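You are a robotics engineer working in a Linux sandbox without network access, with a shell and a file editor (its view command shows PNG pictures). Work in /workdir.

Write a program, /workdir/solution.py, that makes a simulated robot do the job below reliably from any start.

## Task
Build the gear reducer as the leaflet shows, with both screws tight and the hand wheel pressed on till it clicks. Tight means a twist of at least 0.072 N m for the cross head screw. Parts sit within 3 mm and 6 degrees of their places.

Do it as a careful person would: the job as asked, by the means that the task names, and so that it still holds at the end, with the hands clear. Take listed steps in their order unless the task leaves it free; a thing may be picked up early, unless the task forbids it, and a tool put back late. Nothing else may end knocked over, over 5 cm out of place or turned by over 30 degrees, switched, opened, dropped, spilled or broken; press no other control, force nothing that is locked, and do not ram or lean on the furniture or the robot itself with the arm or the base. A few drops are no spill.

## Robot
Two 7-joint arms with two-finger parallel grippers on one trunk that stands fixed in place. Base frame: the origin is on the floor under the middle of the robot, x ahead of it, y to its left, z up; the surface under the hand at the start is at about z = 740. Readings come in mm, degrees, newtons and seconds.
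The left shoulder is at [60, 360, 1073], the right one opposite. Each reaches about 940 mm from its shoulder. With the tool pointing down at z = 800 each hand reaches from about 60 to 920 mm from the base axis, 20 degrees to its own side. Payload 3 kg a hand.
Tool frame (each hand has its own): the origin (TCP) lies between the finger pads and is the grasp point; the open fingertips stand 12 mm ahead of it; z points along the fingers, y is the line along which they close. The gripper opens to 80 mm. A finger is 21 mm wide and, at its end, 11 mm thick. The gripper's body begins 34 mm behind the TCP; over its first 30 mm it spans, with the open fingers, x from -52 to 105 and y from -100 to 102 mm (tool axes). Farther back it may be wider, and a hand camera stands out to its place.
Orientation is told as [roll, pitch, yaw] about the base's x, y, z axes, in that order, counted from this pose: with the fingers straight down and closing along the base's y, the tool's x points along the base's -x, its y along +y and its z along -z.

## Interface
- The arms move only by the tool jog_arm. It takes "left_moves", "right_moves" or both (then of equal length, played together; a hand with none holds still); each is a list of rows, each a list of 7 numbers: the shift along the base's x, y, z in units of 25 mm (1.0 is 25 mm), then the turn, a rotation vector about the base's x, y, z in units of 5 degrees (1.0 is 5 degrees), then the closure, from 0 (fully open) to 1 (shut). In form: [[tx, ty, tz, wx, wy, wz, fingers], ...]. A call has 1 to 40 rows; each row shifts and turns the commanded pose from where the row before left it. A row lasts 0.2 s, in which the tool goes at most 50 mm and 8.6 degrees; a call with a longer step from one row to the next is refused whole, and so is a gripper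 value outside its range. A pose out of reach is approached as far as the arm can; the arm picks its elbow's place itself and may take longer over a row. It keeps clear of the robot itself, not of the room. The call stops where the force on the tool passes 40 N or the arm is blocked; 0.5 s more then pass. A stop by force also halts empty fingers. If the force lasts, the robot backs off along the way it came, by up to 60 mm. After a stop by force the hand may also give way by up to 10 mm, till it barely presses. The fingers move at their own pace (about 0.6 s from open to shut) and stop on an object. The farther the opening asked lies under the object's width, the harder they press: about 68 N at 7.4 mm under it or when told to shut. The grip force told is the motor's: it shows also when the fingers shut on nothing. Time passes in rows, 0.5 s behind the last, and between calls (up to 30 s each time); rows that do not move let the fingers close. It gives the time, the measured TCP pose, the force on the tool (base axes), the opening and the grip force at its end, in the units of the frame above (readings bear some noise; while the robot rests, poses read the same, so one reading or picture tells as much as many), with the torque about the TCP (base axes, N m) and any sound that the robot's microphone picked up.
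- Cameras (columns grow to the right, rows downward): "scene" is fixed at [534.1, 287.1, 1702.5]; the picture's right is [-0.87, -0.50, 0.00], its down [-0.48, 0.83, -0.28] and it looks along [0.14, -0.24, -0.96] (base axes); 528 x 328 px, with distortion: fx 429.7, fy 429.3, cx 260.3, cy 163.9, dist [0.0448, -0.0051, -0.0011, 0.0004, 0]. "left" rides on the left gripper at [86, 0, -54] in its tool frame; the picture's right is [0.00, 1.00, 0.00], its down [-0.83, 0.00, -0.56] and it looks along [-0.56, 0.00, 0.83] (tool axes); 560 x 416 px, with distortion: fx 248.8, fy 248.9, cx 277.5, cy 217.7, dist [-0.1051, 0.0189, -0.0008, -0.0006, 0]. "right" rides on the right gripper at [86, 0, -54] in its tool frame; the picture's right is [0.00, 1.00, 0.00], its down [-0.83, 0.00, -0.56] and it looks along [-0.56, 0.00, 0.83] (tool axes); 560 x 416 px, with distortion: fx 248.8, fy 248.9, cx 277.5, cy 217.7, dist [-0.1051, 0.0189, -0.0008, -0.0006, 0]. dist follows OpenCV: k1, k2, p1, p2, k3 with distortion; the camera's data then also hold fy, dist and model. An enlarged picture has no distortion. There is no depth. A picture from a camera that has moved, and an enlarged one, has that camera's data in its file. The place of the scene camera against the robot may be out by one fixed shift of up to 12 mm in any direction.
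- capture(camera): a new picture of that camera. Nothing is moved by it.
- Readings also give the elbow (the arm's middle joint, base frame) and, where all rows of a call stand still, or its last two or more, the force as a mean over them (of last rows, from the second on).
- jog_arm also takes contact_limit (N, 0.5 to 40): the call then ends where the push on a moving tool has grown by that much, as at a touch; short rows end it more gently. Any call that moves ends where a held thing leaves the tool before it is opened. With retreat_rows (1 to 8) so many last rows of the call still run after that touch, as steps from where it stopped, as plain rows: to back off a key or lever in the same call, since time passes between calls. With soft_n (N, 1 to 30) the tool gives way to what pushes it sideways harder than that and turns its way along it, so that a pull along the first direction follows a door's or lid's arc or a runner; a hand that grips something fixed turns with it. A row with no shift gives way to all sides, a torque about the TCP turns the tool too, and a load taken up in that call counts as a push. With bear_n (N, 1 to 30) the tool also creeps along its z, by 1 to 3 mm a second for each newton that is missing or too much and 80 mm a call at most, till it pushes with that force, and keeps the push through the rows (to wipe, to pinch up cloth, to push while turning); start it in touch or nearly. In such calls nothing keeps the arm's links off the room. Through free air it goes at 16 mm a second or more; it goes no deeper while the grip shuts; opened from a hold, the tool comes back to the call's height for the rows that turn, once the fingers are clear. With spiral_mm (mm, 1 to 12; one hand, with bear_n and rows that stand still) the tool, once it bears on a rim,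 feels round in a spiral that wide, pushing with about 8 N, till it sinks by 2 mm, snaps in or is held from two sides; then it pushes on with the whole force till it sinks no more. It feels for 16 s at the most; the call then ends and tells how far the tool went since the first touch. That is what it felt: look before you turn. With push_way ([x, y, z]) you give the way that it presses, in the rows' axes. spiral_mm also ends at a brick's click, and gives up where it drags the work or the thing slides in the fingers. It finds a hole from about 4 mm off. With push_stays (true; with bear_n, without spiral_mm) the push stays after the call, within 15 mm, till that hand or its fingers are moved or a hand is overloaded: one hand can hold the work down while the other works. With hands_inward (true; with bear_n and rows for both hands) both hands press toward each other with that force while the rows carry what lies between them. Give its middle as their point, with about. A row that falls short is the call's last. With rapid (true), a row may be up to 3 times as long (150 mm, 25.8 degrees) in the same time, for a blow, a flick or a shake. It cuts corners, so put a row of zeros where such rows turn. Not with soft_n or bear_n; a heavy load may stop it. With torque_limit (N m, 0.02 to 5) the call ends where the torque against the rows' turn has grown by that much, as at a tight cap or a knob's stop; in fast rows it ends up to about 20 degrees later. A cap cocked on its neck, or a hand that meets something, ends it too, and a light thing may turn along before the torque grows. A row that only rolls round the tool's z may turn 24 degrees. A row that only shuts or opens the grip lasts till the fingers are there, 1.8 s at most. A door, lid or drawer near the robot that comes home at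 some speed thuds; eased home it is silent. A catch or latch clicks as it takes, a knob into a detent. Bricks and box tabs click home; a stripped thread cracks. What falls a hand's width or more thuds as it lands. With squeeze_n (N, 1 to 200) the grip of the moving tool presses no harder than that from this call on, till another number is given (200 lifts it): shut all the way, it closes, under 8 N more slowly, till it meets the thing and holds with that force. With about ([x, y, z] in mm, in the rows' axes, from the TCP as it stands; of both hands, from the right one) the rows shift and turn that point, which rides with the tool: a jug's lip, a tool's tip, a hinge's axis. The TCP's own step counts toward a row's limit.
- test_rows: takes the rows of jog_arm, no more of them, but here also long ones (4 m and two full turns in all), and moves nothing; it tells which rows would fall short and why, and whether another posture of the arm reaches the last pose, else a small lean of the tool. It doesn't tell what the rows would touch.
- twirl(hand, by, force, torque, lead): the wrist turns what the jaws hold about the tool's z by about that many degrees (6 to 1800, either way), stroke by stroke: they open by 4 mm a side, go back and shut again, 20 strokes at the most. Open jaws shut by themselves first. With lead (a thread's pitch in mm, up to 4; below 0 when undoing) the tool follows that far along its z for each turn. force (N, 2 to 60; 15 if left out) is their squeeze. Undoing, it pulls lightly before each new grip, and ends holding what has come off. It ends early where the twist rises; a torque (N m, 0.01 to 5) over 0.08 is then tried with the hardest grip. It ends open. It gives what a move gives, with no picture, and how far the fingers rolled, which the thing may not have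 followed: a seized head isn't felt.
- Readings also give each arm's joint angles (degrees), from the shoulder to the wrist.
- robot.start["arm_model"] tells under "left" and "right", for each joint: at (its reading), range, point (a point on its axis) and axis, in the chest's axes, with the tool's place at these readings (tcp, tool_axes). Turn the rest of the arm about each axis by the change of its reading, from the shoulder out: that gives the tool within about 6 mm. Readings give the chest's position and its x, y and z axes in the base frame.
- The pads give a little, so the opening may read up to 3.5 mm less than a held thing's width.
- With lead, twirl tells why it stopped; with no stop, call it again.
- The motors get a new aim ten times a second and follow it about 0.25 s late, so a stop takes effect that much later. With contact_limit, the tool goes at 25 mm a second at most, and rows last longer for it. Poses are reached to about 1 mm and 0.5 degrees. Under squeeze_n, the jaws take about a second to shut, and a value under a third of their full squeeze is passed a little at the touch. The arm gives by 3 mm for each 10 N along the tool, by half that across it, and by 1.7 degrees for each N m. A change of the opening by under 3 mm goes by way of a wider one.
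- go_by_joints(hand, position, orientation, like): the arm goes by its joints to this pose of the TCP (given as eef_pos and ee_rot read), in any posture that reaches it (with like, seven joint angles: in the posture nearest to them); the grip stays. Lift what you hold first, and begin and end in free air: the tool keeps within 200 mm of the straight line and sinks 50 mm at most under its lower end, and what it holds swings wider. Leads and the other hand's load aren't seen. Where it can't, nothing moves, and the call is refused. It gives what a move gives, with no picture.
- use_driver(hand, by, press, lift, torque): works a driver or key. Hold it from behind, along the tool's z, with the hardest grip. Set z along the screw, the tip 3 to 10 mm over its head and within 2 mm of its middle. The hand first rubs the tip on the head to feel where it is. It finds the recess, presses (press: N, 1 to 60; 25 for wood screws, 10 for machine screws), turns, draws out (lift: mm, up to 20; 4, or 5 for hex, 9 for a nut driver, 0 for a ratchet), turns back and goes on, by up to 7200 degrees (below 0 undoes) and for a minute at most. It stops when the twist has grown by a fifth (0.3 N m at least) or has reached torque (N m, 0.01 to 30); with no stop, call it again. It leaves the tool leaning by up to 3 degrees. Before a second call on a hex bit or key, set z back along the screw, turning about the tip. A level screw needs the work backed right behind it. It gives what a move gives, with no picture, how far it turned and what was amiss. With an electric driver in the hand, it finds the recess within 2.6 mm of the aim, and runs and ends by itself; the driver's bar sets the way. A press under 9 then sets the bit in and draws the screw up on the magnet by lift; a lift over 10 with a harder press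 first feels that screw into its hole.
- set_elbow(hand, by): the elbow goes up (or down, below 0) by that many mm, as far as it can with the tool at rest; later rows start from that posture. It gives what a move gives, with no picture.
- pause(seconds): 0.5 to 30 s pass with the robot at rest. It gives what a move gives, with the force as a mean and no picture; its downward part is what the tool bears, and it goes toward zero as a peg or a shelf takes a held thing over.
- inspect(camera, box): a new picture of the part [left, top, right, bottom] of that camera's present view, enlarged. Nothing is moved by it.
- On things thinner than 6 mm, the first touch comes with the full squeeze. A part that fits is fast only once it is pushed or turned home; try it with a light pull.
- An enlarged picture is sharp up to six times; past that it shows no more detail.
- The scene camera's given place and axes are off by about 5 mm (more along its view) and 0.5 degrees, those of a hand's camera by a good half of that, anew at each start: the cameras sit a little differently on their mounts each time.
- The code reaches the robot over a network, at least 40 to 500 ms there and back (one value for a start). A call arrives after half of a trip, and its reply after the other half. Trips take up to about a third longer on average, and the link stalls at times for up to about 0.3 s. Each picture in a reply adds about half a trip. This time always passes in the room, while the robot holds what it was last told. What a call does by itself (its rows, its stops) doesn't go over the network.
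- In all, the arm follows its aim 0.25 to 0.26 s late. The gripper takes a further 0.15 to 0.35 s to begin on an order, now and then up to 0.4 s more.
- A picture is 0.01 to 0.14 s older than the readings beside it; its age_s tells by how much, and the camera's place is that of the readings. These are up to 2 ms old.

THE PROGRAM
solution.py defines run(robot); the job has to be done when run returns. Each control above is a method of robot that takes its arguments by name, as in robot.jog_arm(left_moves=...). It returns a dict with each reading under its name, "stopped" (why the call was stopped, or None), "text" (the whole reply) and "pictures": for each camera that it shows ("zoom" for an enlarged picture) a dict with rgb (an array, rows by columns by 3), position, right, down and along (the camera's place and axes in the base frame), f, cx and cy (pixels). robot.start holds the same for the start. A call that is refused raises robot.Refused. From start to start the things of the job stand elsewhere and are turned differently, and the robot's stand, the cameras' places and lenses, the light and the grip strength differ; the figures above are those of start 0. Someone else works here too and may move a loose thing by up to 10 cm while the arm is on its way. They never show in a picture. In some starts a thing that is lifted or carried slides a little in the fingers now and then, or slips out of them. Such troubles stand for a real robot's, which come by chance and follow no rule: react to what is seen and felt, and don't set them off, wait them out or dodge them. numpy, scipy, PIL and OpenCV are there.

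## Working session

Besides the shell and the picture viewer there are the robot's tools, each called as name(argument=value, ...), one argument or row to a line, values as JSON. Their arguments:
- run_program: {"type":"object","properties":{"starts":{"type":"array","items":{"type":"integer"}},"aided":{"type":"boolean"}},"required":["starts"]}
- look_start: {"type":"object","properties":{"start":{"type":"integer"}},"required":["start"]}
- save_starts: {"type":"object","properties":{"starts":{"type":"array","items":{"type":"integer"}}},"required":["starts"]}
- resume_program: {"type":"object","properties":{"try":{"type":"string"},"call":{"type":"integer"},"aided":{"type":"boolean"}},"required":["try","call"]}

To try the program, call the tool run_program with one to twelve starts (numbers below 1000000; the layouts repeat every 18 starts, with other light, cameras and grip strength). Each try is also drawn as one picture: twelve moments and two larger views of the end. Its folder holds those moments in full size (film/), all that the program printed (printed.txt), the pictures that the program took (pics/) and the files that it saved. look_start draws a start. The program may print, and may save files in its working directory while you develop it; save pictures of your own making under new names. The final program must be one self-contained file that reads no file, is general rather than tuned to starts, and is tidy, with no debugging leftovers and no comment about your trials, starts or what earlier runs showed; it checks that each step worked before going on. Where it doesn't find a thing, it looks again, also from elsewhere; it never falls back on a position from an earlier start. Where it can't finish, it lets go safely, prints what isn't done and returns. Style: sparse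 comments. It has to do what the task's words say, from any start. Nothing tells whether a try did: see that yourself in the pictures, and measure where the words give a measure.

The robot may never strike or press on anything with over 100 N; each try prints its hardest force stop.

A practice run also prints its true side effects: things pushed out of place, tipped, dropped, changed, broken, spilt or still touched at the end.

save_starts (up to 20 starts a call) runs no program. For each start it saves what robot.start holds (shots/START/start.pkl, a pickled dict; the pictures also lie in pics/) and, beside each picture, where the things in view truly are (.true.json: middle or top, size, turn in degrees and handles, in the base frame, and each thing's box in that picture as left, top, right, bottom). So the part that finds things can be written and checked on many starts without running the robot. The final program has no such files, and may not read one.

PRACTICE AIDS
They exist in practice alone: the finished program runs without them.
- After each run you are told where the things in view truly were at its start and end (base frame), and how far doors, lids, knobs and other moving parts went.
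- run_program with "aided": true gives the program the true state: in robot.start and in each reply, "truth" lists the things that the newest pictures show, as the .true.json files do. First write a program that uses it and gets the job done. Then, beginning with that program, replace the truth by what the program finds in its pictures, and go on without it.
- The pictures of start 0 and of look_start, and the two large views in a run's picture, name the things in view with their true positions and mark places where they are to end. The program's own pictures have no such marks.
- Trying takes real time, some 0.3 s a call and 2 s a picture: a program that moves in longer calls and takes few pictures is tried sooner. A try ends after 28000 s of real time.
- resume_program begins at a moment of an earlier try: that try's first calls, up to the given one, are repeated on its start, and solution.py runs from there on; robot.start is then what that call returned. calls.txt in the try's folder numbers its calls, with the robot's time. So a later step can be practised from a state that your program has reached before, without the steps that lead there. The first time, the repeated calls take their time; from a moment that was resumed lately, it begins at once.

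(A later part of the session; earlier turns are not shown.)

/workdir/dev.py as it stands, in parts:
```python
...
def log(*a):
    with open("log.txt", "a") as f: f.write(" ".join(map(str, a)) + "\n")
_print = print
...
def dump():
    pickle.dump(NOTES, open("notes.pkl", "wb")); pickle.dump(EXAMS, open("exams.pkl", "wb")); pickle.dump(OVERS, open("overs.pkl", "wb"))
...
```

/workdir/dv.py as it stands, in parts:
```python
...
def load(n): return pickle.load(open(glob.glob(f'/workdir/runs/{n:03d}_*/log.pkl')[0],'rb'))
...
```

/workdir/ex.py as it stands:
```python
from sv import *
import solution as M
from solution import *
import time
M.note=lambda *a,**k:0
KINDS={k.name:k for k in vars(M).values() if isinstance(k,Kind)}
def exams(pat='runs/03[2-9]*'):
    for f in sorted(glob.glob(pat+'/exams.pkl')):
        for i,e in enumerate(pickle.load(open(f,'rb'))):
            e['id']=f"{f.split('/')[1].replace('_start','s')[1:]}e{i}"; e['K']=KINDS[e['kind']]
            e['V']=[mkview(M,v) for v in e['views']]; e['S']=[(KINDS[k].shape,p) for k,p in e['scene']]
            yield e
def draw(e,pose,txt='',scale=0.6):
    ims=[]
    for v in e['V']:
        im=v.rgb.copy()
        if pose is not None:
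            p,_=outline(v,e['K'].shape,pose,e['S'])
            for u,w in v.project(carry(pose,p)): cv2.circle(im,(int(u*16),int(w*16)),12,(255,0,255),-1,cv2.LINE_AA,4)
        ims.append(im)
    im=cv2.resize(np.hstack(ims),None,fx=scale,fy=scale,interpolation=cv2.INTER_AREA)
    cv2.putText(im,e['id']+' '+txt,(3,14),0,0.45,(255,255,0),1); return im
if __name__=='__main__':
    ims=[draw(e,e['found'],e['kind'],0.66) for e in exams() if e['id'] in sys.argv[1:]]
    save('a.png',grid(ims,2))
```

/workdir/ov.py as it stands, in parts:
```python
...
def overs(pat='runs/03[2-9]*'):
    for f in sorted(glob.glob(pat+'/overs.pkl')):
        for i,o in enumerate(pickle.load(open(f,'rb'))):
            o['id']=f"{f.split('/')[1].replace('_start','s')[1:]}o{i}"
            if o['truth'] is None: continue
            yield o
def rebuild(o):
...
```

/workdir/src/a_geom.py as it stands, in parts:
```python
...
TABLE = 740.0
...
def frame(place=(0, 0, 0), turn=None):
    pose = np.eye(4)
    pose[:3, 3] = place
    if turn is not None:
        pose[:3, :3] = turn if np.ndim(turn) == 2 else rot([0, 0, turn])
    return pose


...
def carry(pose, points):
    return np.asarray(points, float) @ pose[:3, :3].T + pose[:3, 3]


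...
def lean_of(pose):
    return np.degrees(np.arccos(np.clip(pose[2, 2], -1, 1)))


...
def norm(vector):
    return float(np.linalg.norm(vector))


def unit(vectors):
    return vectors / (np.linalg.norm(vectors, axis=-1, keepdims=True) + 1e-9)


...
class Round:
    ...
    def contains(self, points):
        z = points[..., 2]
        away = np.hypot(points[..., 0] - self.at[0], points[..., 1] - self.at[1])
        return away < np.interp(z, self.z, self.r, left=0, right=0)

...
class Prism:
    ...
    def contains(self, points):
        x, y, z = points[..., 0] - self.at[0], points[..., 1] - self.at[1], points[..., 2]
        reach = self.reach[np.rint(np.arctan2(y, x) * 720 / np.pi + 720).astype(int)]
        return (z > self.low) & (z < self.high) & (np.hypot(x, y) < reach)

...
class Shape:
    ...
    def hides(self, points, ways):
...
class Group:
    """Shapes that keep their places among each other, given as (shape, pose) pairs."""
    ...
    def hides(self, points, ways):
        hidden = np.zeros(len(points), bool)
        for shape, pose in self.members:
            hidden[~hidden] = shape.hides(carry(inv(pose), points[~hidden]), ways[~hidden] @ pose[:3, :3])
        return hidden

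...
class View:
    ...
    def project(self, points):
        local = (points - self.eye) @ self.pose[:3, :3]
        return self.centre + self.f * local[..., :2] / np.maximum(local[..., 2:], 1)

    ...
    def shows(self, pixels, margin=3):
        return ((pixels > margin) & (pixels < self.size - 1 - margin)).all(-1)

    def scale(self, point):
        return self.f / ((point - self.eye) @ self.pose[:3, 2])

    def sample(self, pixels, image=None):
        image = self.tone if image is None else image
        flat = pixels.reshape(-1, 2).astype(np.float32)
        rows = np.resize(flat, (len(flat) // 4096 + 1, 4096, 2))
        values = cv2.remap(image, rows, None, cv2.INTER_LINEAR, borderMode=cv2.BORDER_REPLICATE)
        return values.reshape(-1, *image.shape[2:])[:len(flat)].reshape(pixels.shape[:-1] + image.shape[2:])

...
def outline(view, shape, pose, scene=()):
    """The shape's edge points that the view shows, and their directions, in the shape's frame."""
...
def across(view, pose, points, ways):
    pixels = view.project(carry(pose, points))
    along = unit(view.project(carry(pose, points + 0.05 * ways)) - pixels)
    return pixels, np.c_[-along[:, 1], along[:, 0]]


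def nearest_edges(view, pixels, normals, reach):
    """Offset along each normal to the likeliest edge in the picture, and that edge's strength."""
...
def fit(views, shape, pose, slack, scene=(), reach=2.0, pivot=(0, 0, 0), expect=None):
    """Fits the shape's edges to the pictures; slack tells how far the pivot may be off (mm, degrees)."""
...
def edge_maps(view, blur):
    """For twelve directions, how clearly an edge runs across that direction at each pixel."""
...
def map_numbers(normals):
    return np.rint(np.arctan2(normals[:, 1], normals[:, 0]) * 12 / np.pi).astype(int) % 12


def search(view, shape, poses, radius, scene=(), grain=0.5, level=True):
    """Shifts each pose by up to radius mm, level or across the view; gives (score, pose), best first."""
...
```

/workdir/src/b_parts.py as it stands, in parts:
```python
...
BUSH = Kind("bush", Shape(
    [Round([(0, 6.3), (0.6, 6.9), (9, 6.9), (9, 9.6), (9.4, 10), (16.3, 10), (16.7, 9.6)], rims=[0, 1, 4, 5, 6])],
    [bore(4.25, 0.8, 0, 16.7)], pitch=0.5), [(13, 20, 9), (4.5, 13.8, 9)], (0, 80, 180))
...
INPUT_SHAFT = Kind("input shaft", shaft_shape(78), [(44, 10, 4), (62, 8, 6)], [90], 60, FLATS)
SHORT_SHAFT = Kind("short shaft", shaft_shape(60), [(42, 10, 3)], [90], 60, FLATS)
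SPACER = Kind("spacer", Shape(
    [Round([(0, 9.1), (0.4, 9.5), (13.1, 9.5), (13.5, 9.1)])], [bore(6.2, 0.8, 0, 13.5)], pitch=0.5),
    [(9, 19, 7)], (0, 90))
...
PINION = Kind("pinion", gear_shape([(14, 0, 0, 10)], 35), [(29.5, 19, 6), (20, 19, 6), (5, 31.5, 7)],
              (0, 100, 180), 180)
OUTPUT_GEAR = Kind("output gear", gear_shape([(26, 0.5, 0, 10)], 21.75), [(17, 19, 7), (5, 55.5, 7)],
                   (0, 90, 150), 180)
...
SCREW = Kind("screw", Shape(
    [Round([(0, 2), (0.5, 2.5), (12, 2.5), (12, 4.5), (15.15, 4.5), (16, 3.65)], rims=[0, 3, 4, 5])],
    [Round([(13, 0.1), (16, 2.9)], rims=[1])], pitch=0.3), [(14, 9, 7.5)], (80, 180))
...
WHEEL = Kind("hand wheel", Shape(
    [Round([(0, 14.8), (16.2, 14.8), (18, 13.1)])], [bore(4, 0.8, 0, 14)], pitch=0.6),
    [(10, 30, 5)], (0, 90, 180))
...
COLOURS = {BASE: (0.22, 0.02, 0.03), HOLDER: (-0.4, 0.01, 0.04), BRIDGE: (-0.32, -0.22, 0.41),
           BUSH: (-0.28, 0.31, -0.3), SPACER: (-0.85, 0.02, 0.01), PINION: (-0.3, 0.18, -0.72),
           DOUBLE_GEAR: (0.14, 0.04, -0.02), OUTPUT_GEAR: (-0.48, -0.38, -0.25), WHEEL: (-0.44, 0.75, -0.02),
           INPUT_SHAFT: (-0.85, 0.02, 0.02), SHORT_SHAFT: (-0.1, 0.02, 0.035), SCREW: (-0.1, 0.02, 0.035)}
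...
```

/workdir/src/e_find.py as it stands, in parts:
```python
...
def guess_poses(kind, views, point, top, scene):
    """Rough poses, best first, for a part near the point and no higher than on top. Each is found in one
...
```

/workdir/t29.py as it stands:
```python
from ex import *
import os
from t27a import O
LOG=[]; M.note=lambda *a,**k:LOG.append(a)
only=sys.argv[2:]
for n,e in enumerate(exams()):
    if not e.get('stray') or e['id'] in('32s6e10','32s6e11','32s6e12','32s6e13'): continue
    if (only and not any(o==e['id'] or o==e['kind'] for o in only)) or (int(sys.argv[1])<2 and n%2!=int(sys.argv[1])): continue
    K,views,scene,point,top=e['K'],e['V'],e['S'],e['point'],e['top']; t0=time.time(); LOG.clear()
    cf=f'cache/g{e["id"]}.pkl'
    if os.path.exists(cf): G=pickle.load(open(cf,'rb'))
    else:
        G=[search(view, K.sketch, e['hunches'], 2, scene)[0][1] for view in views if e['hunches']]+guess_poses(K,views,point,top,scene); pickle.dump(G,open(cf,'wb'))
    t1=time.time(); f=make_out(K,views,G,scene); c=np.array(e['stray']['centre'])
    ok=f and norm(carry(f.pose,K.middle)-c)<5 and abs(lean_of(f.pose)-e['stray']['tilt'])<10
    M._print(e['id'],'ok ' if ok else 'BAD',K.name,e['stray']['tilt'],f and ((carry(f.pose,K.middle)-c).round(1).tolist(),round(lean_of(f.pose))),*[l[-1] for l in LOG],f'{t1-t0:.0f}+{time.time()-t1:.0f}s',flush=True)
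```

```bash
cd /workdir; cat t27a.py; export OMP_NUM_THREADS=1; (timeout 570 python3 t29.py 0 > o0.txt 2>&1 &  timeout 570 python3 t29.py 1 > o1.txt 2>&1; wait); cat o0.txt o1.txt | sort | cut -c1-200; grep -c FALSE o30.txt; wc -l o30.txt
```

```text
from ex import *
O=pickle.load(open('oracle.pkl','rb'))
def good(K,pose,true,view):
    a,b=carry(pose,K.middle),carry(true,K.middle)
    d=norm(view.project(a)-view.project(b))/view.scale(b)
    c=pose[:3,2]@true[:3,2]
    if K in (SHORT_SHAFT,SPACER): c=abs(c)
    if K is BRIDGE: c=min(c,pose[:3,0]@true[:3,0])
    return d<4+K.size/30 and c>np.cos(np.radians(22)) and abs(a[2]-b[2])<24
32s3e0 ok  bush 180 ([1.1, -0.6, 1.3], 179) [(0, 0.8, 1043, 179), (4, 0.8, 1042, 179), (1, 0.8, 1043, 179), (3, 0.73, 935, 1)] 0+5s
32s3e1 ok  bush 180 ([0.2, 0.6, -0.9], 176) [(6, 0.84, 1018, 176), (2, 0.7, 938, 4), (0, 0.67, 1030, 179), (4, 0.67, 1030, 179)] 0+5s
32s4e0 ok  bush 0 ([0.5, 2.0, 1.6], 1) [(5, 0.83, 932, 1), (1, 0.83, 935, 1), (0, 0.83, 934, 1), (7, 0.83, 932, 1)] 0+5s
32s4e1 ok  bush 0 ([-0.0, -0.6, 0.6], 1) [(0, 0.82, 920, 1), (4, 0.82, 921, 1), (1, 0.52, 932, 44), (7, 0.51, 946, 32)] 0+5s
32s4e10 ok  output gear 0 ([-0.8, 0.4, -0.8], 0) [(11, 0.94, 1075, 0), (0, 0.91, 1075, 0), (4, 0.91, 1074, 0), (6, 0.91, 812, 180)] 0+34s
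32s4e11 ok  bridge 0 ([0.1, -0.2, 0.1], 0) [(3, 0.92, 1961, 0), (0, 0.92, 1961, 0), (2, 0.92, 1961, 0), (4, 0.77, 1841, 146)] 0+7s
32s4e12 ok  screw 180 ([0.2, -0.7, -2.3], 177) [(1, 0.72, 518, 177), (6, 0.49, 678, 43), (8, 0.44, 692, 64), (3, 0.42, 661, 45)] 0+7s
32s4e13 ok  screw 180 ([0.5, 2.3, 0.1], 180) [(1, 0.91, 516, 180), (4, 0.9, 516, 180), (2, 0.61, 621, 4), (13, 0.56, 522, 155)] 0+4s
32s4e14 ok  screw 180 ([0.8, 0.0, -1.3], 175) [(1, 0.73, 516, 175), (5, 0.6, 522, 158), (8, 0.53, 522, 155), (6, 0.53, 521, 164)] 0+5s
32s4e15 ok  screw 180 ([-1.8, -1.4, -1.1], 180) [(13, 0.89, 515, 180), (3, 0.88, 518, 180), (12, 0.54, 533, 160), (9, 0.52, 534, 150)] 0+3s
32s4e16 ok  hand wheel 0 ([1.2, 0.3, -1.5], 3) [(3, 0.84, 834, 3), (9, 0.83, 833, 0), (0, 0.83, 834, 1), (5, 0.83, 834, 1)] 0+5s
32s4e2 BAD bush 180 ([15.8, -28.4, 1.0], 0) [(13, 0.86, 940, 0), (0, 0.86, 940, 0), (11, 0.79, 1051, 179), (3, 0.79, 1049, 179)] 0+4s
32s4e3 ok  input shaft 90 ([0.1, 0.3, 0.0], 91) [(0, 0.81, 1072, 91), (2, 0.81, 1072, 91), (1, 0.7, 1052, 125), (4, 0.66, 969, 135)] 0+5s
32s4e4 ok  input shaft 0 ([0.2, -0.8, -1.2], 0) [(2, 0.89, 952, 0), (0, 0.88, 953, 0), (1, 0.88, 952, 0), (3, 0.64, 928, 179)] 0+8s
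32s4e5 ok  short shaft 0 ([0.2, 1.6, 1.0], 0) [(0.841, 0), (0.842, 180)] [(4, 0.84, 926, 0), (7, 0.85, 886, 180), (10, 0.2, 653, 28), (0, 0.57, 180, 24)] 0+5s
32s4e6 ok  short shaft 0 ([0.3, -0.2, 1.1], 1) [(0.655, 1), (0.692, 179)] [(0, 0.65, 840, 1), (1, 0.65, 840, 1), (5, 0.65, 841, 1), (7, 0.66, 771, 177)] 0+8s
32s4e7 ok  spacer 0 ([0.2, 0.4, -1.0], 1) [(1, 0.77, 677, 1), (0, 0.56, 740, 1), (6, 0.46, 726, 142), (9, 0.46, 724, 27)] 0+6s
32s4e8 ok  double gear 0 ([0.7, -0.4, 1.1], 0) [(2, 0.82, 1292, 0), (1, 0.82, 1292, 0), (10, 0.69, 737, 175), (0, 0.6, 1289, 1)] 0+46s
32s4e9 ok  pinion 0 ([0.2, -0.1, 1.8], 1) [(0, 0.85, 713, 1), (2, 0.64, 718, 3), (1, 0.5, 711, 7), (3, 0.46, 748, 13)] 0+17s
32s5e0 ok  bush 0 ([1.1, -1.0, -0.9], 3) [(11, 0.86, 918, 3), (1, 0.86, 919, 3), (2, 0.86, 919, 3), (4, 0.85, 919, 3)] 0+7s
32s5e1 ok  bush 0 ([-0.4, -0.2, 1.6], 0) [(2, 0.87, 938, 0), (3, 0.87, 938, 0), (12, 0.53, 872, 25), (9, 0.53, 945, 40)] 0+8s
32s5e10 BAD double gear 125 None [(0, 0.43, 847, 140), (2, 0.42, 881, 135), (7, 0.41, 804, 148), (9, 0.37, 772, 129)] 0+57s
32s5e2 ok  input shaft 0 ([-0.3, 0.1, -0.3], 0) [(0, 0.8, 899, 0), (1, 0.58, 904, 179), (3, 0.57, 830, 2), (10, 0.5, 931, 1)] 0+8s
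32s5e3 ok  short shaft 1 ([0.1, -1.0, 0.8], 1) [(0.836, 179), (0.822, 1)] [(7, 0.84, 817, 179), (0, 0.82, 864, 1), (1, 0.64, 866, 1), (11, 0.59, 825, 171)] 0+10s
32s5e4 ok  short shaft 0 ([-0.4, 0.7, 1.1], 0) [(0.866, 180), (0.837, 0)] [(4, 0.87, 881, 180), (2, 0.84, 921, 0), (5, 0.8, 883, 177), (1, 0.6, 899, 3)] 0+8s
32s5e5 ok  spacer 31 ([0.8, 0.7, -1.3], 31) [(1, 0.88, 1008, 31), (2, 0.88, 1006, 149), (4, 0.88, 1006, 149), (9, 0.88, 1007, 149)] 0+9s
32s5e6 ok  spacer 33 ([0.0, -0.5, -1.7], 32) [(2, 0.86, 998, 32), (7, 0.86, 999, 147), (10, 0.86, 999, 32), (3, 0.86, 998, 148)] 0+7s
32s5e7 ok  spacer 35 ([-0.3, -1.8, -0.1], 34) [(5, 0.88, 1003, 34), (9, 0.88, 1002, 146), (8, 0.88, 1003, 34), (3, 0.87, 1004, 146)] 0+9s
32s5e8 ok  spacer 32 ([-2.7, -0.2, 0.1], 29) [(15, 0.88, 1007, 29), (3, 0.88, 1007, 32), (2, 0.88, 1007, 148), (1, 0.88, 1006, 31)] 0+9s
32s5e9 ok  spacer 32 ([-0.6, 0.1, -2.2], 31) [(0, 0.89, 1009, 31), (1, 0.89, 1009, 31), (4, 0.88, 1007, 149), (3, 0.88, 1007, 32)] 0+8s
32s6e0 ok  bush 14 ([0.1, 0.7, 0.7], 14) [(7, 0.78, 925, 14), (2, 0.78, 925, 14), (10, 0.77, 925, 14), (5, 0.77, 925, 14)] 0+8s
32s6e1 ok  bush 16 ([0.8, -0.1, 0.3], 17) [(2, 0.84, 922, 17), (3, 0.84, 921, 17), (5, 0.84, 922, 17), (1, 0.84, 921, 17)] 0+9s
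32s6e14 ok  screw 0 ([1.1, -0.4, -1.3], 5) [(0, 0.84, 634, 5), (1, 0.84, 635, 2), (4, 0.67, 551, 94), (7, 0.43, 522, 147)] 0+6s
32s6e15 BAD screw 78 ([2.7, 2.3, 5.2], 79) [(9, 0.62, 694, 79), (7, 0.52, 519, 141), (12, 0.49, 694, 86), (8, 0.44, 520, 150)] 0+6s
32s6e16 ok  hand wheel 90 ([0.7, -0.8, -0.2], 89) [(3, 0.89, 717, 89), (0, 0.63, 803, 93), (8, 0.6, 800, 96), (12, 0.41, 760, 171)] 0+5s
32s6e17 ok  hand wheel 0 ([-0.3, -1.5, 0.6], 0) [(0, 0.86, 828, 0), (1, 0.76, 826, 7), (6, 0.7, 761, 180), (3, 0.7, 762, 180)] 0+6s
32s6e2 ok  input shaft 90 ([0.4, -0.5, 0.1], 90) [(5, 0.87, 1056, 90), (0, 0.86, 984, 90), (1, 0.86, 984, 90), (8, 0.86, 986, 89)] 0+8s
32s6e3 ok  short shaft 0 ([2.0, -0.5, -0.5], 0) [(0.82, 179), (0.804, 0)] [(11, 0.82, 820, 179), (6, 0.8, 828, 0), (13, 0.61, 562, 117), (7, 0.12, 638, 28)] 0+6s
32s6e4 ok  short shaft 90 ([0.8, -0.5, 0.3], 91) [(0.859, 91), (0.78, 89)] [(0, 0.86, 936, 91), (1, 0.85, 935, 91), (5, 0.85, 933, 90), (11, 0.7, 935, 87)] 0+8s
32s6e5 ok  spacer 29 ([1.3, 0.1, -0.3], 29) [(10, 0.85, 1007, 29), (9, 0.85, 1006, 151), (7, 0.84, 1004, 151), (8, 0.84, 1004, 151)] 0+9s
32s6e6 ok  double gear 0 ([1.8, 0.1, 0.2], 0) [(1, 0.85, 1369, 0), (4, 0.45, 1401, 8), (5, 0.36, 801, 153), (6, 0.36, 792, 155)] 0+54s
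32s6e7 ok  pinion 0 ([0.1, 0.1, 0.2], 1) [(1, 0.82, 664, 1), (9, 0.82, 664, 1), (0, 0.81, 664, 1), (14, 0.36, 488, 166)] 0+34s
32s6e8 ok  output gear 0 ([1.7, -1.2, 0.1], 1) [(9, 0.91, 977, 1), (1, 0.91, 977, 1), (11, 0.91, 977, 1), (0, 0.9, 977, 1)] 0+28s
32s6e9 ok  bridge 0 ([1.3, -0.9, 1.3], 1) [(4, 0.91, 1993, 1), (0, 0.91, 1993, 1), (12, 0.91, 1993, 1), (5, 0.73, 1996, 2)] 0+12s
16
88 o30.txt
```

```bash
cd /workdir; export OMP_NUM_THREADS=1; python3 ov.py | cut -c1-150; python3 - <<'E'
from ex import *
for e in exams('runs/03[34]*'):
    M._print(e['id'],e['kind'],e['point'].round(),e['found'] is not None and (carry(e['found'],e['K'].middle).round(),round(lean_of(e['found']))),[(t['centre'],t['tilt']) for t in e['truth']],len(e['S']),e['table'] is not None)
E
```

```text
32s3o0 bush [742. 161. 748.] 180 from last 45 inview True [1]
32s3o1 bush [764.  66. 748.] 180 from last 97 inview True [2, 175]
32s4o0 bush [776. 182. 748.] 0 from last 74 inview True [6]
32s4o1 bush [776. 182. 748.] 0 from last 3 inview True [6]
32s4o2 bush [761. 210. 748.] 180 from last 38 inview True [17]
32s4o3 input shaft [744. 296. 745.] 90 from last 24 inview True [1, 173, 106]
32s4o4 input shaft [705.  80. 783.] 0 from last 3 inview True [17, 37, 86]
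32s4o5 short shaft [798. 341. 786.] 0 from last 2 inview True [251, 233]
32s4o6 short shaft [707.  -3. 774.] 0 from last 2 inview True [14, 114, 79]
32s4o7 spacer [707.  -4. 761.] 0 from last 2 inview True [3, 50]
32s4o8 double gear [708.  37. 779.] 0 from last 1 inview True [2, 168, 263]
32s4o9 pinion [565. 115. 757.] 0 from last 2 inview True [2, 221, 129]
32s4o10 output gear [648. -77. 751.] 0 from last 2 inview True [22]
32s4o11 bridge [660. 338. 744.] 0 from last 80 inview True [2]
32s4o12 screw [774. 142. 748.] 180 from last 16 inview True [73, 214, 219]
32s4o13 screw [661. 258. 756.] 180 from last 2 inview True [164, 271, 159]
32s4o14 screw [661. 258. 756.] 180 from last 2 inview True [158, 159, 270]
32s4o15 screw [661. 258. 756.] 180 from last 1 inview True [275, 163, 150]
32s4o16 hand wheel [ 831. -104.  749.] 0 from last 2 inview True [1, 238, 151]
32s5o0 bush [635. 121. 754.] 0 from last 2 inview True [5]
32s5o1 bush [677.  73. 762.] 0 from last 2 inview True [8, 65]
32s5o2 input shaft [843. 404. 783.] 0 from last 0 inview True [65, 314]
32s5o3 short shaft [655.  86. 780.] 1 from last 1 inview True [16, 96, 67]
32s5o4 short shaft [671.  54. 792.] 0 from last 7 inview True [18, 27, 101]
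32s5o5 spacer [673.  49. 772.] 31 from last 2 inview True []
32s5o6 spacer [674.  52. 771.] 33 from last 5 inview True [41]
32s5o7 spacer [674.  52. 771.] 35 from last 2 inview True [43, 21]
32s5o8 spacer [674.  51. 772.] 32 from last 0 inview True [53]
32s5o9 spacer [674.  51. 772.] 32 from last 1 inview True [21]
32s5o10 double gear [769. 186. 758.] 125 from last 133 inview True [6, 183]
32s6o0 bush [647.  64. 758.] 14 from last 3 inview True [6, 66]
32s6o1 bush [639. -16. 758.] 16 from last 2 inview True [6, 60]
32s6o2 input shaft [724. 146. 745.] 90 from last 30 inview True [2, 200, 72]
32s6o3 short shaft [860. 303. 774.] 0 from last 1 inview True [288, 278]
32s6o4 short shaft [657. 475. 745.] 90 from last 30 inview True [3, 23]
32s6o5 spacer [632. -34. 764.] 29 from last 2 inview True [9, 224]
32s6o6 double gear [651. 314. 757.] 0 from last 2 inview True [3, 568]
32s6o7 pinion [649.  63. 780.] 0 from last 0 inview True [21, 63, 17]
32s6o8 output gear [639. -17. 786.] 0 from last 1 inview True [23, 253]
32s6o9 bridge [592.  22. 744.] 0 from last 1 inview True [5]
32s6o10 bridge [592.  22. 744.] 0 from last 1 inview True [5]
32s6o11 bridge [592.  22. 744.] 0 from last 1 inview True [6]
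32s6o12 bridge [592.  22. 744.] 0 from last 1 inview True [6]
32s6o13 bridge [592.  22. 744.] 0 from last 1 inview True [7]
32s6o14 screw [653.  96. 806.] 0 from last 1 inview True [10, 33, 176]
32s6o15 screw [688. -38. 743.] 78 from last 33 inview True [144, 96, 149]
32s6o16 hand wheel [816. 172. 755.] 90 from last 204 inview True [9]
32s6o17 hand wheel [661. 255. 749.] 0 from last 2 inview True [2]
33s200e0 hand wheel [ 703. -254.  755.] (array([ 703., -253.,  749.]), 0) [] 0 True
33s206e0 bush [914. 114. 755.] (array([911., 114., 746.]), 0) [] 1 True
33s206e1 screw [667. 134. 755.] False [] 9 True
33s206e2 screw [801. 154. 755.] (array([806., 177., 755.]), 19) [] 1 True
33s209e0 output gear [ 586. -286.  755.] (array([ 588., -288.,  749.]), 1) [] 0 True
33s210e0 bridge [575. 461. 755.] (array([575., 464., 743.]), 2) [] 0 True
33s211e0 pinion [572.  54. 755.] (array([571.,  56., 759.]), 0) [] 5 True
34s206e0 screw [666. 395. 755.] False [([662.0, 395.0, 748.0], 0)] 1 True
34s206e1 screw [648. 135. 755.] False [([647.0, 133.0, 806.0], 0)] 3 True
34s206e2 screw [646.  81. 755.] False [([647.0, 133.0, 806.0], 0)] 3 True
34s206e3 screw [644.  27. 755.] False [] 2 True
34s206e4 screw [642. -27. 755.] False [] 3 True
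34s206e5 screw [673.  41. 755.] False [] 3 True
34s206e6 screw [649.  61. 755.] False [] 3 True
34s206e7 screw [617.  20. 755.] False [] 2 True
34s206e8 screw [822. 345. 755.] False [] 4 True
34s206e9 screw [817. 291. 755.] (array([846., 301., 747.]), 66) [] 4 True
34s206e10 screw [674.  50. 755.] False [] 3 True
34s206e11 screw [664. 398. 755.] False [([662.0, 395.0, 748.0], 0)] 1 True
34s206e12 screw [616. 243. 755.] False [] 3 True
34s206e13 screw [631.  42. 755.] False [] 2 True
34s206e14 screw [673.  28. 755.] False [] 3 True
34s206e15 screw [839. 301. 755.] False [] 4 True
34s206e16 screw [648. 135. 755.] False [([647.0, 133.0, 806.0], 0)] 3 True
34s206e17 screw [646.  81. 755.] False [([647.0, 133.0, 806.0], 0)] 3 True
34s206e18 screw [642. -27. 755.] False [] 3 True
34s206e19 screw [646.  16. 755.] False [] 3 True
34s206e20 screw [652.  58. 755.] False [] 3 True
34s206e21 screw [817. 291. 755.] (array([843., 260., 740.]), 65) [] 4 True
34s206e22 screw [672.   3. 755.] False [] 3 True
34s206e23 screw [674.  74. 755.] False [([647.0, 133.0, 806.0], 0)] 3 True
34s206e24 screw [673.  48. 755.] False [] 3 True
34s206e25 screw [672. 134. 755.] False [([647.0, 133.0, 806.0], 0)] 3 True
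34s206e26 screw [836. 261. 755.] (array([823., 259., 785.]), 65) [] 4 True
34s206e27 screw [666. 128. 755.] (array([645., 134., 808.]), 5) [([647.0, 133.0, 806.0], 0)] 3 True
```

```bash
cd /workdir; grep FALSE o30.txt | cut -c1-200; python3 ex.py 34s206e0 32s6e15 34s206e1 34s206e9 34s206e21 34s206e26 32s5e10 33s206e2
```

```text
32s4e3 FALSE hand wheel beside input shaft ([743.5, 303.2, 746.6], 71) [(1, 0.64, 652, 71), (7, 0.51, 691, 106), (0, 0.48, 579, 104), (6, 0.45, 770, 121)] 8+13s
32s4e3 FALSE bush beside input shaft ([739.1, 280.8, 746.2], 103) [(8, 0.68, 835, 103), (1, 0.61, 768, 70), (4, 0.48, 642, 108), (10, 0.46, 822, 98)] 4+25s
32s4e5 FALSE screw beside short shaft ([804.2, 359.7, 760.6], 168) [(5, 0.64, 422, 168), (7, 0.33, 599, 29), (12, 0.31, 613, 57), (0, 0.45, 583, 11)] 29+8s
32s4e8 FALSE screw beside double gear ([763.0, 30.1, 818.4], 167) [(7, 0.66, 65, 167), (13, 0.49, 588, 83), (2, 0.47, 396, 33), (8, 0.45, 575, 50)] 49+40s
32s4e11 FALSE hand wheel beside bridge ([638.1, 347.5, 786.5], 125) [(8, 0.73, 789, 125), (12, 0.64, 792, 122), (4, 0.57, 613, 115), (6, 0.49, 686, 113)] 286+6s
32s4e11 FALSE bush beside bridge ([644.6, 374.6, 744.3], 114) [(0, 0.85, 504, 114), (1, 0.55, 911, 53), (2, 0.43, 642, 64), (8, 0.41, 938, 100)] 5+7s
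32s5e4 FALSE screw beside short shaft ([669.8, 52.3, 762.1], 117) [(8, 0.65, 278, 117), (2, 0.63, 327, 54), (5, 0.52, 380, 54), (10, 0.44, 595, 60)] 10+10s
32s5e5 FALSE short shaft beside spacer ([675.3, 80.5, 764.5], 77) [(0.697, 77), (0.696, 102)] [(3, 0.7, 757, 77), (1, 0.7, 593, 119), (8, 0.59, 782, 65), (7, 0.41, 677, 136)] 13+25s
32s5e6 FALSE input shaft beside spacer ([709.4, 21.4, 796.6], 31) [(0, 0.8, 103, 31), (10, 0.58, 503, 87), (13, 0.52, 550, 83), (4, 0.47, 906, 126)] 25+25s
32s5e7 FALSE screw beside spacer ([661.3, 82.4, 764.7], 85) [(1, 0.7, 527, 85), (7, 0.59, 616, 78), (2, 0.51, 512, 90), (5, 0.4, 421, 147)] 15+10s
32s5e8 FALSE short shaft beside spacer ([673.8, 81.9, 762.3], 82) [(0.625, 82), (0.694, 102)] [(3, 0.62, 792, 82), (0, 0.58, 821, 104), (1, 0.45, 922, 117), (10, 0.46, 817, 137)] 14+24s
32s5e10 FALSE bush beside double gear ([772.5, 202.3, 748.9], 110) [(3, 0.72, 96, 110), (2, 0.56, 77, 75), (5, 0.57, 60, 110), (11, 0.41, 654, 59)] 7+17s
32s6e1 FALSE screw beside bush ([667.6, -14.6, 755.3], 75) [(3, 0.69, 540, 75), (6, 0.65, 359, 68), (1, 0.43, 341, 118), (9, 0.44, 133, 152)] 12+8s
32s6e4 FALSE screw beside short shaft ([680.1, 472.6, 743.7], 123) [(5, 0.72, 345, 123), (3, 0.7, 335, 124), (13, 0.53, 546, 83), (11, 0.54, 315, 105)] 4+6s
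32s6e9 FALSE output gear beside bridge ([580.7, 7.9, 751.6], 63) [(6, 0.66, 748, 63), (7, 0.62, 846, 69), (3, 0.64, 491, 64), (2, 0.56, 841, 127)] 13+79s
32s6e9 FALSE screw beside bridge ([592.7, 51.5, 812.4], 129) [(3, 0.68, 547, 129), (8, 0.63, 549, 128), (5, 0.67, 253, 150), (9, 0.57, 408, 122)] 20+15s
```

View /workdir/pics/a.png

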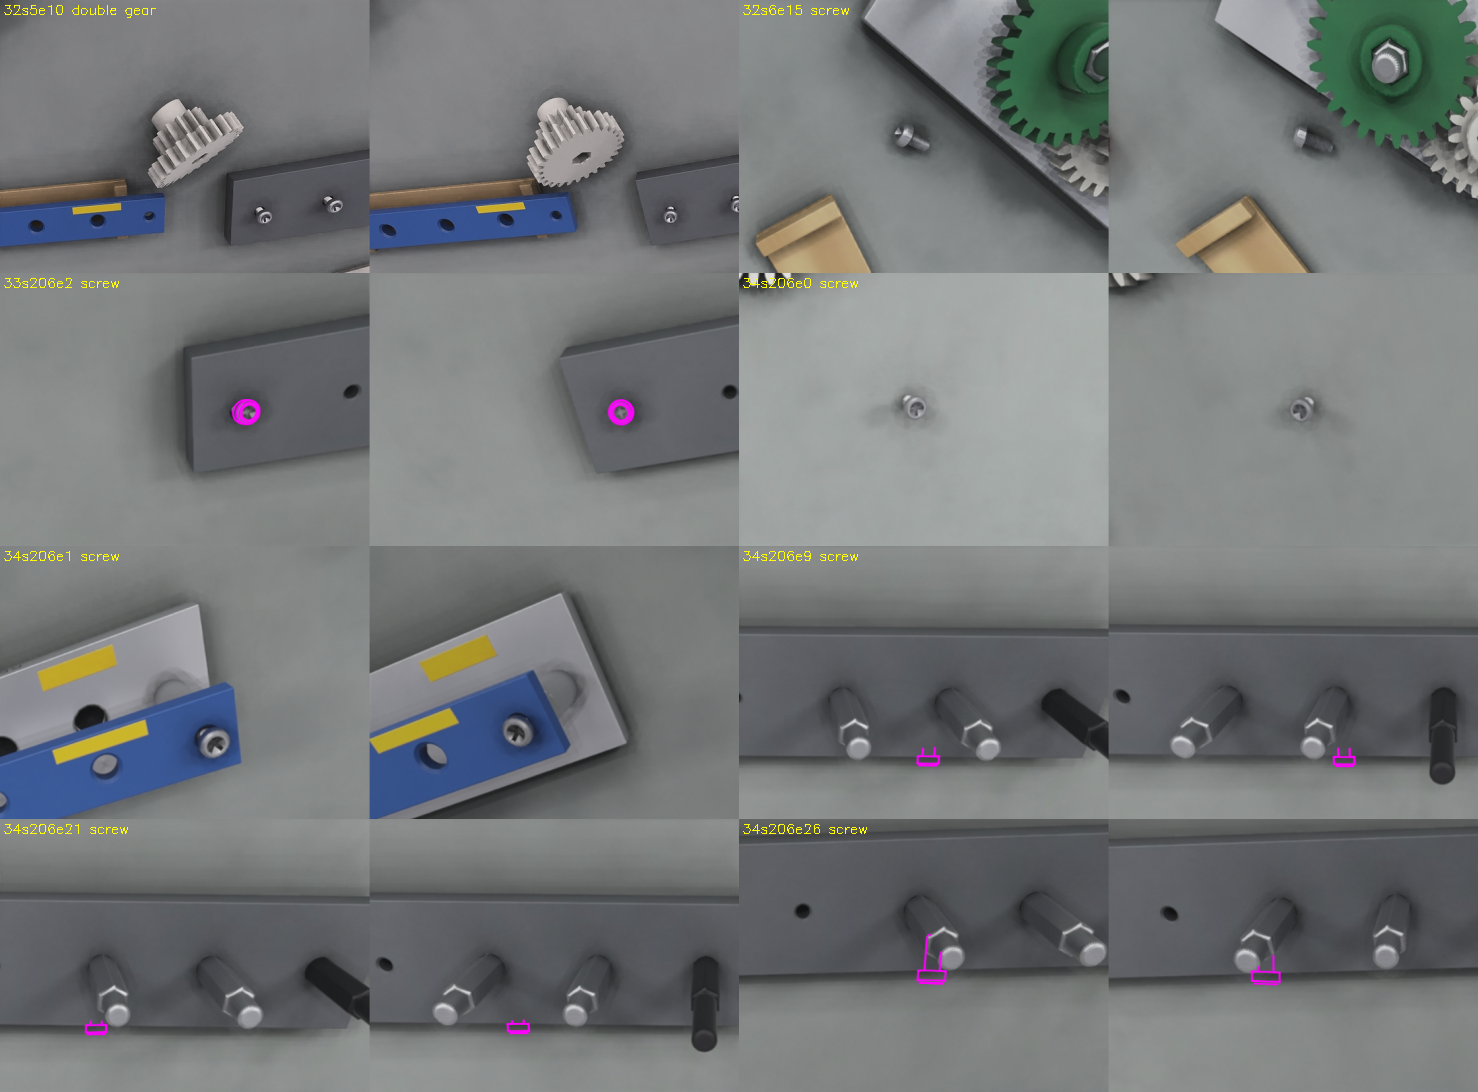

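```bash
cd /workdir; cat > cases.py <<'E'
from ex import *
import os
O=pickle.load(open('oracle.pkl','rb'))
ks=[BUSH,SPACER,SCREW,SHORT_SHAFT,INPUT_SHAFT,WHEEL,PINION,OUTPUT_GEAR]
def cases():
    for n,e in enumerate(exams('runs/03[2-4]*')):
        if e['id'] in('32s6e10','32s6e11','32s6e12','32s6e13'): continue
        c=dict(e); c['key']='g'+e['id']; c['true']=None
        if e.get('stray'): c['true']=(np.array(e['stray']['centre']),e['stray']['tilt'])
        elif e['id'].startswith('33') and e['found'] is not None: c['true']=(carry(e['found'],e['K'].middle),lean_of(e['found']))
        elif e['id'] in('34s206e0','34s206e11'): c['true']=(np.array([662,395,748.]),0)
        yield c
        if e['id'] in O:
            for K in (ks[n%8],ks[(n+3)%8]):
                c=dict(e); c.update(key=f'n{e["id"]}{K.name}',K=K,S=e['S']+[(e['K'].shape,O[e['id']])],true=None,hunches=[],scene=e['scene']+[(e['kind'],O[e['id']])]); yield c
def guesses(c):
    cf=f'cache/{c["key"]}.pkl'
    if not os.path.exists(cf):
        G=[search(v,c['K'].sketch,c['hunches'],2,c['S'])[0][1] for v in c['V'] if c['hunches']]+guess_poses(c['K'],c['V'],c['point'],c['top'],c['S']); pickle.dump(G,open(cf,'wb'))
    return pickle.load(open(cf,'rb'))
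def fits(c):
    cf=f'cache/f{c["key"]}.pkl'
    if not os.path.exists(cf):
        kind,views,scene=c['K'],c['V'],c['S']; out=[]
        for pose in guesses(c):
            rough = fit(views, kind.sketch, pose, [4, 4, 4, 12, 12, 12], scene, 2 * kind.grain, kind.middle)
            pose = search(views[0], kind.shape, [rough.pose @ frame(turn=turn) for turn in kind.turns], 1.5)[0][1]
            pose = fit(views, kind.shape, pose, [4, 4, 4, 10, 10, 10], scene, 2.0, kind.middle).pose
            F = [fit([view], kind.shape, pose, [3, 3, 3, 2, 2, 2], scene, 1.5, kind.middle) for view in views]
            out.append((pose,[(f.pose,f.support,f.count) for f in F]))
        pickle.dump(out,open(cf,'wb'))
    return pickle.load(open(cf,'rb'))
if __name__=='__main__':
    for n,c in enumerate(cases()):
        if n%2==int(sys.argv[1]): t0=time.time(); fits(c); M._print(c['key'],f'{time.time()-t0:.0f}',flush=True)
E
export OMP_NUM_THREADS=1; (python3 cases.py 0 > o0.txt 2>&1 &  python3 cases.py 1 > o1.txt 2>&1; wait); tail -2 o0.txt o1.txt
```

```text
Still running in the background as job /tmp/bash_jobs.1000/f07f2bbc8765 (pid 3008).
```

```bash
cd /workdir; tail -n 2 o0.txt; tail -n 2 o1.txt; ls cache | grep -c '^f'; cat > t38.py <<'E'
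from cases import *
def feats(c,pose,F):
    K,scene=c['K'],c['S']; out=dict(sup=sum(s*n for _,s,n in F)/max(1,sum(n for _,s,n in F)),count=sum(n for _,s,n in F))
    cloud=carry(pose,K.cloud); bulk=carry(pose,K.bulk)
    out['buried']=np.mean((bulk[:, 2] < TABLE - 2) | (bool(scene) and Group(scene).contains(bulk)))
    gap=cloud[:,2].min()-TABLE
    if scene: gap=min(gap,cKDTree(np.concatenate([carry(p,KINDS[k].cloud) for k,p in c['scene']])).query(cloud)[0].min())
    out['gap']=gap; out['v']=[]
    for v,(p,s,n),known in zip(c['V'],F,c['known']):
        pts,ways=outline(v,K.shape,p,scene); full=len(outline(v,K.shape,p)[0])
        if len(pts)<8: out['v'].append(None); continue
        px,nr=across(v,p,pts,ways); sc=v.scale(p[:3,3]); width=max(2,.3*sc)
        off,st=nearest_edges(v,px,nr,width)
        maps=edge_maps(v,1.0); u,w=np.rint(px).astype(int).T
        kd=known.query(px)[0]/sc if known else np.full(len(px),9.)
        out['v'].append(dict(px=px,nr=nr,off=off,st=st,width=width,ori=maps[map_numbers(nr),w,u],kd=kd,full=full,sc=sc))
    cols=[]
    for v,(p,s,n) in zip(c['V'],F):
        b=carry(p,K.bulk); b=b[v.shows(v.project(b))]
        if scene and len(b): b=b[~Group(scene).hides(b,unit(v.eye-b))]
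        table=c.get('table')
        if table is None:
            table=TAB.get(c['id'][:4])
        if len(b): cols.append(np.median((np.log(v.sample(v.project(b)))-np.log(table))@np.array([[1, 1, 1], [3, -3, 0], [0, -3, 3]]).T/3,0))
    out['cols']=cols
    return out
TAB={}
import ov
for o in ov.overs():
    if o['id'][:4] not in TAB:
        over=ov.rebuild(o)[0]; TAB[o['id'][:4]]=np.median(over.view.tone[over.bare&over.valid],0)
R=[]
for n,c in enumerate(cases()):
    if n%2!=int(sys.argv[1]): continue
    K=c['K']; c['known']=[]
    for v in c['V']:
        pts=np.concatenate([np.zeros((0,3)),*[carry(p,outline(v,s,p,c['S'])[0]) for s,p in c['S']]])
        c['known'].append(cKDTree(v.project(pts)) if len(pts) else None)
    L=[]
    for pose,F in fits(c):
        f=feats(c,pose,F); m=carry(pose,K.middle); f['pose']=pose
        f['near']=c['true'] is not None and norm(m-c['true'][0])<9
        d=abs(lean_of(pose)-c['true'][1]) if f['near'] else 99
        if K in (SPACER,SHORT_SHAFT) and f['near']: d=min(d,abs(180-lean_of(pose)-c['true'][1]))
        f['ok']=f['near'] and d<12
        L.append(f)
    R.append(dict(key=c['key'],kind=K.name,true=c['true'],L=L))
pickle.dump(R,open(f'cache/feat{sys.argv[1]}.pkl','wb'))
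E
export OMP_NUM_THREADS=1; (python3 t38.py 0 &  python3 t38.py 1; wait)
```

```text
g34s206e25 15
g34s206e27 13
g34s206e24 12
g34s206e26 14
167
```

```bash
cd /workdir; cat > t39.py <<'E'
from ex import *
R=sum((pickle.load(open(f'cache/feat{i}.pkl','rb')) for i in (0,1)),[])
def hit(v,ori): 
    h=(np.abs(v['off'])<0.5*v['width'])&(v['st']>0.025)
    return h&(v['ori']>ori)
def score(f,ori=-9,kd=0,bins=1,mode='mean',soft=None,w=0.0):
    S=[];N=[]
    for v in f['v']:
        if v is None: S.append(0);N.append(1); continue
        h=hit(v,ori).astype(float) if soft is None else np.clip(v['ori']/soft,-.3,1)
        wt=np.where(v['kd']<kd,0.0,1.0); prior=w*v['full']+1e-6
        if bins>1:
            ang=np.arctan2(v['nr'][:,1],v['nr'][:,0])
            d=np.cos(ang[:,None]-np.radians(np.arange(0,180,15)))**bins
            s=((h*wt)@d)/(wt@d+prior*d.mean(0)+1e-6)
            S.append(0.5*s.min()+0.5*(h*wt).sum()/(wt.sum()+prior))
        else: S.append((h*wt).sum()/(wt.sum()+prior))
        N.append(len(h))
    return np.average(S,weights=N) if mode=='mean' else 0.5*min(S)+0.5*np.mean(S)
def colmiss(K,f):
    light,*tint=COLOURS[K]; spread=0.03+0.3*norm(tint)
    return min([norm((c-COLOURS[K])[1:])/spread for c in f['cols']] or [9])
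def ev(name,fn,gate=lambda K,f:f['buried']<.4,show=0):
    T=[];F=[]
    for r in R:
        K=KINDS[r['kind']]; L=[f for f in r['L'] if gate(K,f)]
        t=[fn(f) for f in L if f['ok']]; x=[fn(f) for f in L if not f['near']]
        if any(f['ok'] for f in r['L']): T.append((max(t or [0]),r['key'],r['kind']))
        if r['key'] in('g32s4e2','g32s4e5','g32s6e3') or 'g34s206' in r['key'] and r['key'][8:] in('1','2','16','17','23','25','27'): continue
        if x and r['true'] is None: F.append((max(x),r['key'],r['kind']))
    T.sort();F.sort(reverse=True); t=np.array([a[0] for a in T]); x=np.array([a[0] for a in F])
    err=min(((t<th).sum()*2+(x>=th).sum(),round(th,2)) for th in np.arange(0.1,.9,.01))
    M._print(f'{name:38s} T',t[:7].round(2),'F',x[:7].round(2),err, f'{(np.median(t)-np.median(x))/x.std():.1f}')
    if show: M._print('   ',[a[1:] for a in T[:7]],'\n   ',[a[1:] for a in F[:8]])
if __name__=='__main__':
    ev('base',score,show=1)
    g1=lambda K,f:f['buried']<.4 and f['gap']<4
    g2=lambda K,f:g1(K,f) and colmiss(K,f)<1.5
    ev('gap',score,g1); ev('gap col',score,g2,1)
    for kw in (dict(ori=0),dict(ori=.2),dict(kd=1),dict(kd=1,w=.2),dict(w=.2),dict(bins=4),dict(bins=8,w=.1),dict(mode='min'),dict(soft=.4),dict(soft=.4,bins=4,w=.1),dict(ori=.1,bins=4,w=.1,mode='min'),dict(ori=.1,bins=4,w=.1,kd=.7,mode='min'),dict(bins=4,w=.1,kd=.7,mode='min')):
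        ev(str(kw)[:38],lambda f:score(f,**kw),g2)
    M._print([(r['kind'],[round(colmiss(KINDS[r['kind']],f),1) for f in r['L'] if f['ok']][:1]) for r in R if r['true'] is not None])
E
python3 t39.py
```

```text
base                                   T [0.43 0.62 0.66 0.74 0.75 0.75 0.77] F [0.84 0.77 0.73 0.72 0.71 0.7  0.7 ] (np.int64(9), np.float64(0.73)) 2.9
    [('g32s5e10', 'double gear'), ('g32s6e15', 'screw'), ('g32s4e6', 'short shaft'), ('g32s4e14', 'screw'), ('g32s4e12', 'screw'), ('g33s206e2', 'screw'), ('g32s4e7', 'spacer')] 
    [('n32s4e11bush', 'bush'), ('n32s5e6input shaft', 'input shaft'), ('n32s5e5short shaft', 'short shaft'), ('n32s4e11hand wheel', 'hand wheel'), ('g34s206e21', 'screw'), ('n32s6e4screw', 'screw'), ('n32s5e10bush', 'bush'), ('n32s5e7screw', 'screw')]
gap                                    T [0.   0.   0.   0.   0.43 0.66 0.75] F [0.84 0.77 0.73 0.71 0.7  0.7  0.7 ] (np.int64(14), np.float64(0.74)) 2.9
gap col                                T [0.   0.   0.   0.   0.43 0.66 0.75] F [0.77 0.73 0.71 0.7  0.7  0.69 0.67] (np.int64(13), np.float64(0.74)) 3.0
    [('g32s4e13', 'screw'), ('g32s4e14', 'screw'), ('g32s4e15', 'screw'), ('g32s6e15', 'screw'), ('g32s5e10', 'double gear'), ('g32s4e6', 'short shaft'), ('g32s4e12', 'screw')] 
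    [('n32s5e6input shaft', 'input shaft'), ('n32s5e5short shaft', 'short shaft'), ('g34s206e21', 'screw'), ('n32s6e4screw', 'screw'), ('n32s5e7screw', 'screw'), ('n32s6e1screw', 'screw'), ('g34s206e26', 'screw'), ('n32s6e9screw', 'screw')]
{'ori': 0}                             T [0.   0.   0.   0.   0.25 0.6  0.7 ] F [0.76 0.7  0.68 0.66 0.66 0.64 0.64] (np.int64(13), np.float64(0.7)) 3.0
{'ori': 0.2}                           T [0.   0.   0.   0.   0.16 0.53 0.6 ] F [0.71 0.68 0.67 0.65 0.64 0.63 0.59] (np.int64(18), np.float64(0.59)) 3.0
{'kd': 1}                              T [0.   0.   0.   0.   0.43 0.68 0.74] F [0.76 0.75 0.73 0.73 0.72 0.69 0.67] (np.int64(14), np.float64(0.74)) 2.6
{'kd': 1, 'w': 0.2}                    T [0.   0.   0.   0.   0.35 0.45 0.53] F [0.57 0.56 0.54 0.53 0.52 0.52 0.52] (np.int64(14), np.float64(0.57)) 3.2
{'w': 0.2}                             T [0.   0.   0.   0.   0.35 0.55 0.59] F [0.58 0.57 0.56 0.56 0.56 0.55 0.54] (np.int64(13), np.float64(0.58)) 3.5
{'bins': 4}                            T [0.   0.   0.   0.   0.41 0.64 0.71] F [0.62 0.6  0.59 0.58 0.55 0.53 0.49] (np.int64(10), np.float64(0.62)) 3.7
{'bins': 8, 'w': 0.1}                  T [0.   0.   0.   0.   0.37 0.57 0.63] F [0.52 0.51 0.5  0.5  0.47 0.45 0.44] (np.int64(10), np.float64(0.53)) 4.1
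{'mode': 'min'}                        T [0.   0.   0.   0.   0.42 0.65 0.66] F [0.73 0.7  0.68 0.68 0.66 0.65 0.62] (np.int64(15), np.float64(0.71)) 3.1
{'soft': 0.4}                          T [0.   0.   0.   0.   0.18 0.6  0.61] F [0.8  0.8  0.78 0.77 0.77 0.76 0.75] (np.int64(22), np.float64(0.78)) 1.9
{'soft': 0.4, 'bins': 4, 'w': 0.1}     T [0.   0.   0.   0.   0.15 0.51 0.51] F [0.61 0.6  0.59 0.58 0.56 0.56 0.54] (np.int64(20), np.float64(0.54)) 2.7
{'ori': 0.1, 'bins': 4, 'w': 0.1, 'mod T [0.   0.   0.   0.   0.16 0.48 0.5 ] F [0.41 0.4  0.38 0.38 0.35 0.34 0.33] (np.int64(10), np.float64(0.42)) 5.2
{'ori': 0.1, 'bins': 4, 'w': 0.1, 'kd' T [0.   0.   0.   0.   0.16 0.47 0.5 ] F [0.42 0.41 0.4  0.38 0.38 0.35 0.34] (np.int64(10), np.float64(0.43)) 5.1
{'bins': 4, 'w': 0.1, 'kd': 0.7, 'mode T [0.   0.   0.   0.   0.37 0.55 0.55] F [0.52 0.5  0.45 0.44 0.42 0.38 0.38] (np.int64(10), np.float64(0.52)) 4.4
[('bush', [0.3]), ('bush', [0.7]), ('bush', [0.4]), ('input shaft', [0.3]), ('short shaft', [0.1]), ('double gear', [0.2]), ('output gear', [0.3]), ('screw', [0.1]), ('screw', [0.1]), ('hand wheel', [0.4]), ('bush', [0.8]), ('short shaft', [0.5]), ('spacer', [0.1]), ('spacer', [0.1]), ('spacer', [0.1]), ('bush', [0.9]), ('input shaft', [0.6]), ('short shaft', [0.1]), ('double gear', [0.2]), ('output gear', [0.6]), ('screw', [0.2]), ('hand wheel', [0.4]), ('hand wheel', [0.3]), ('output gear', [0.4]), ('pinion', [0.6]), ('screw', []), ('bush', [0.3]), ('bush', [0.8]), ('input shaft', [0.6]), ('short shaft', [0.5]), ('spacer', [0.4]), ('pinion', [0.9]), ('bridge', [0.3]), ('screw', [0.1]), ('screw', [0.0]), ('bush', [0.7]), ('input shaft', [0.1]), ('short shaft', [0.0]), ('spacer', [0.1]), ('spacer', [0.1]), ('double gear', [0.2]), ('bush', [0.9]), ('short shaft', [0.5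]), ('spacer', [0.3]), ('pinion', [0.8]), ('bridge', [0.2]), ('screw', [0.3]), ('hand wheel', [0.4]), ('bush', [0.7]), ('screw', [0.1]), ('bridge', [0.4]), ('screw', [])]
```

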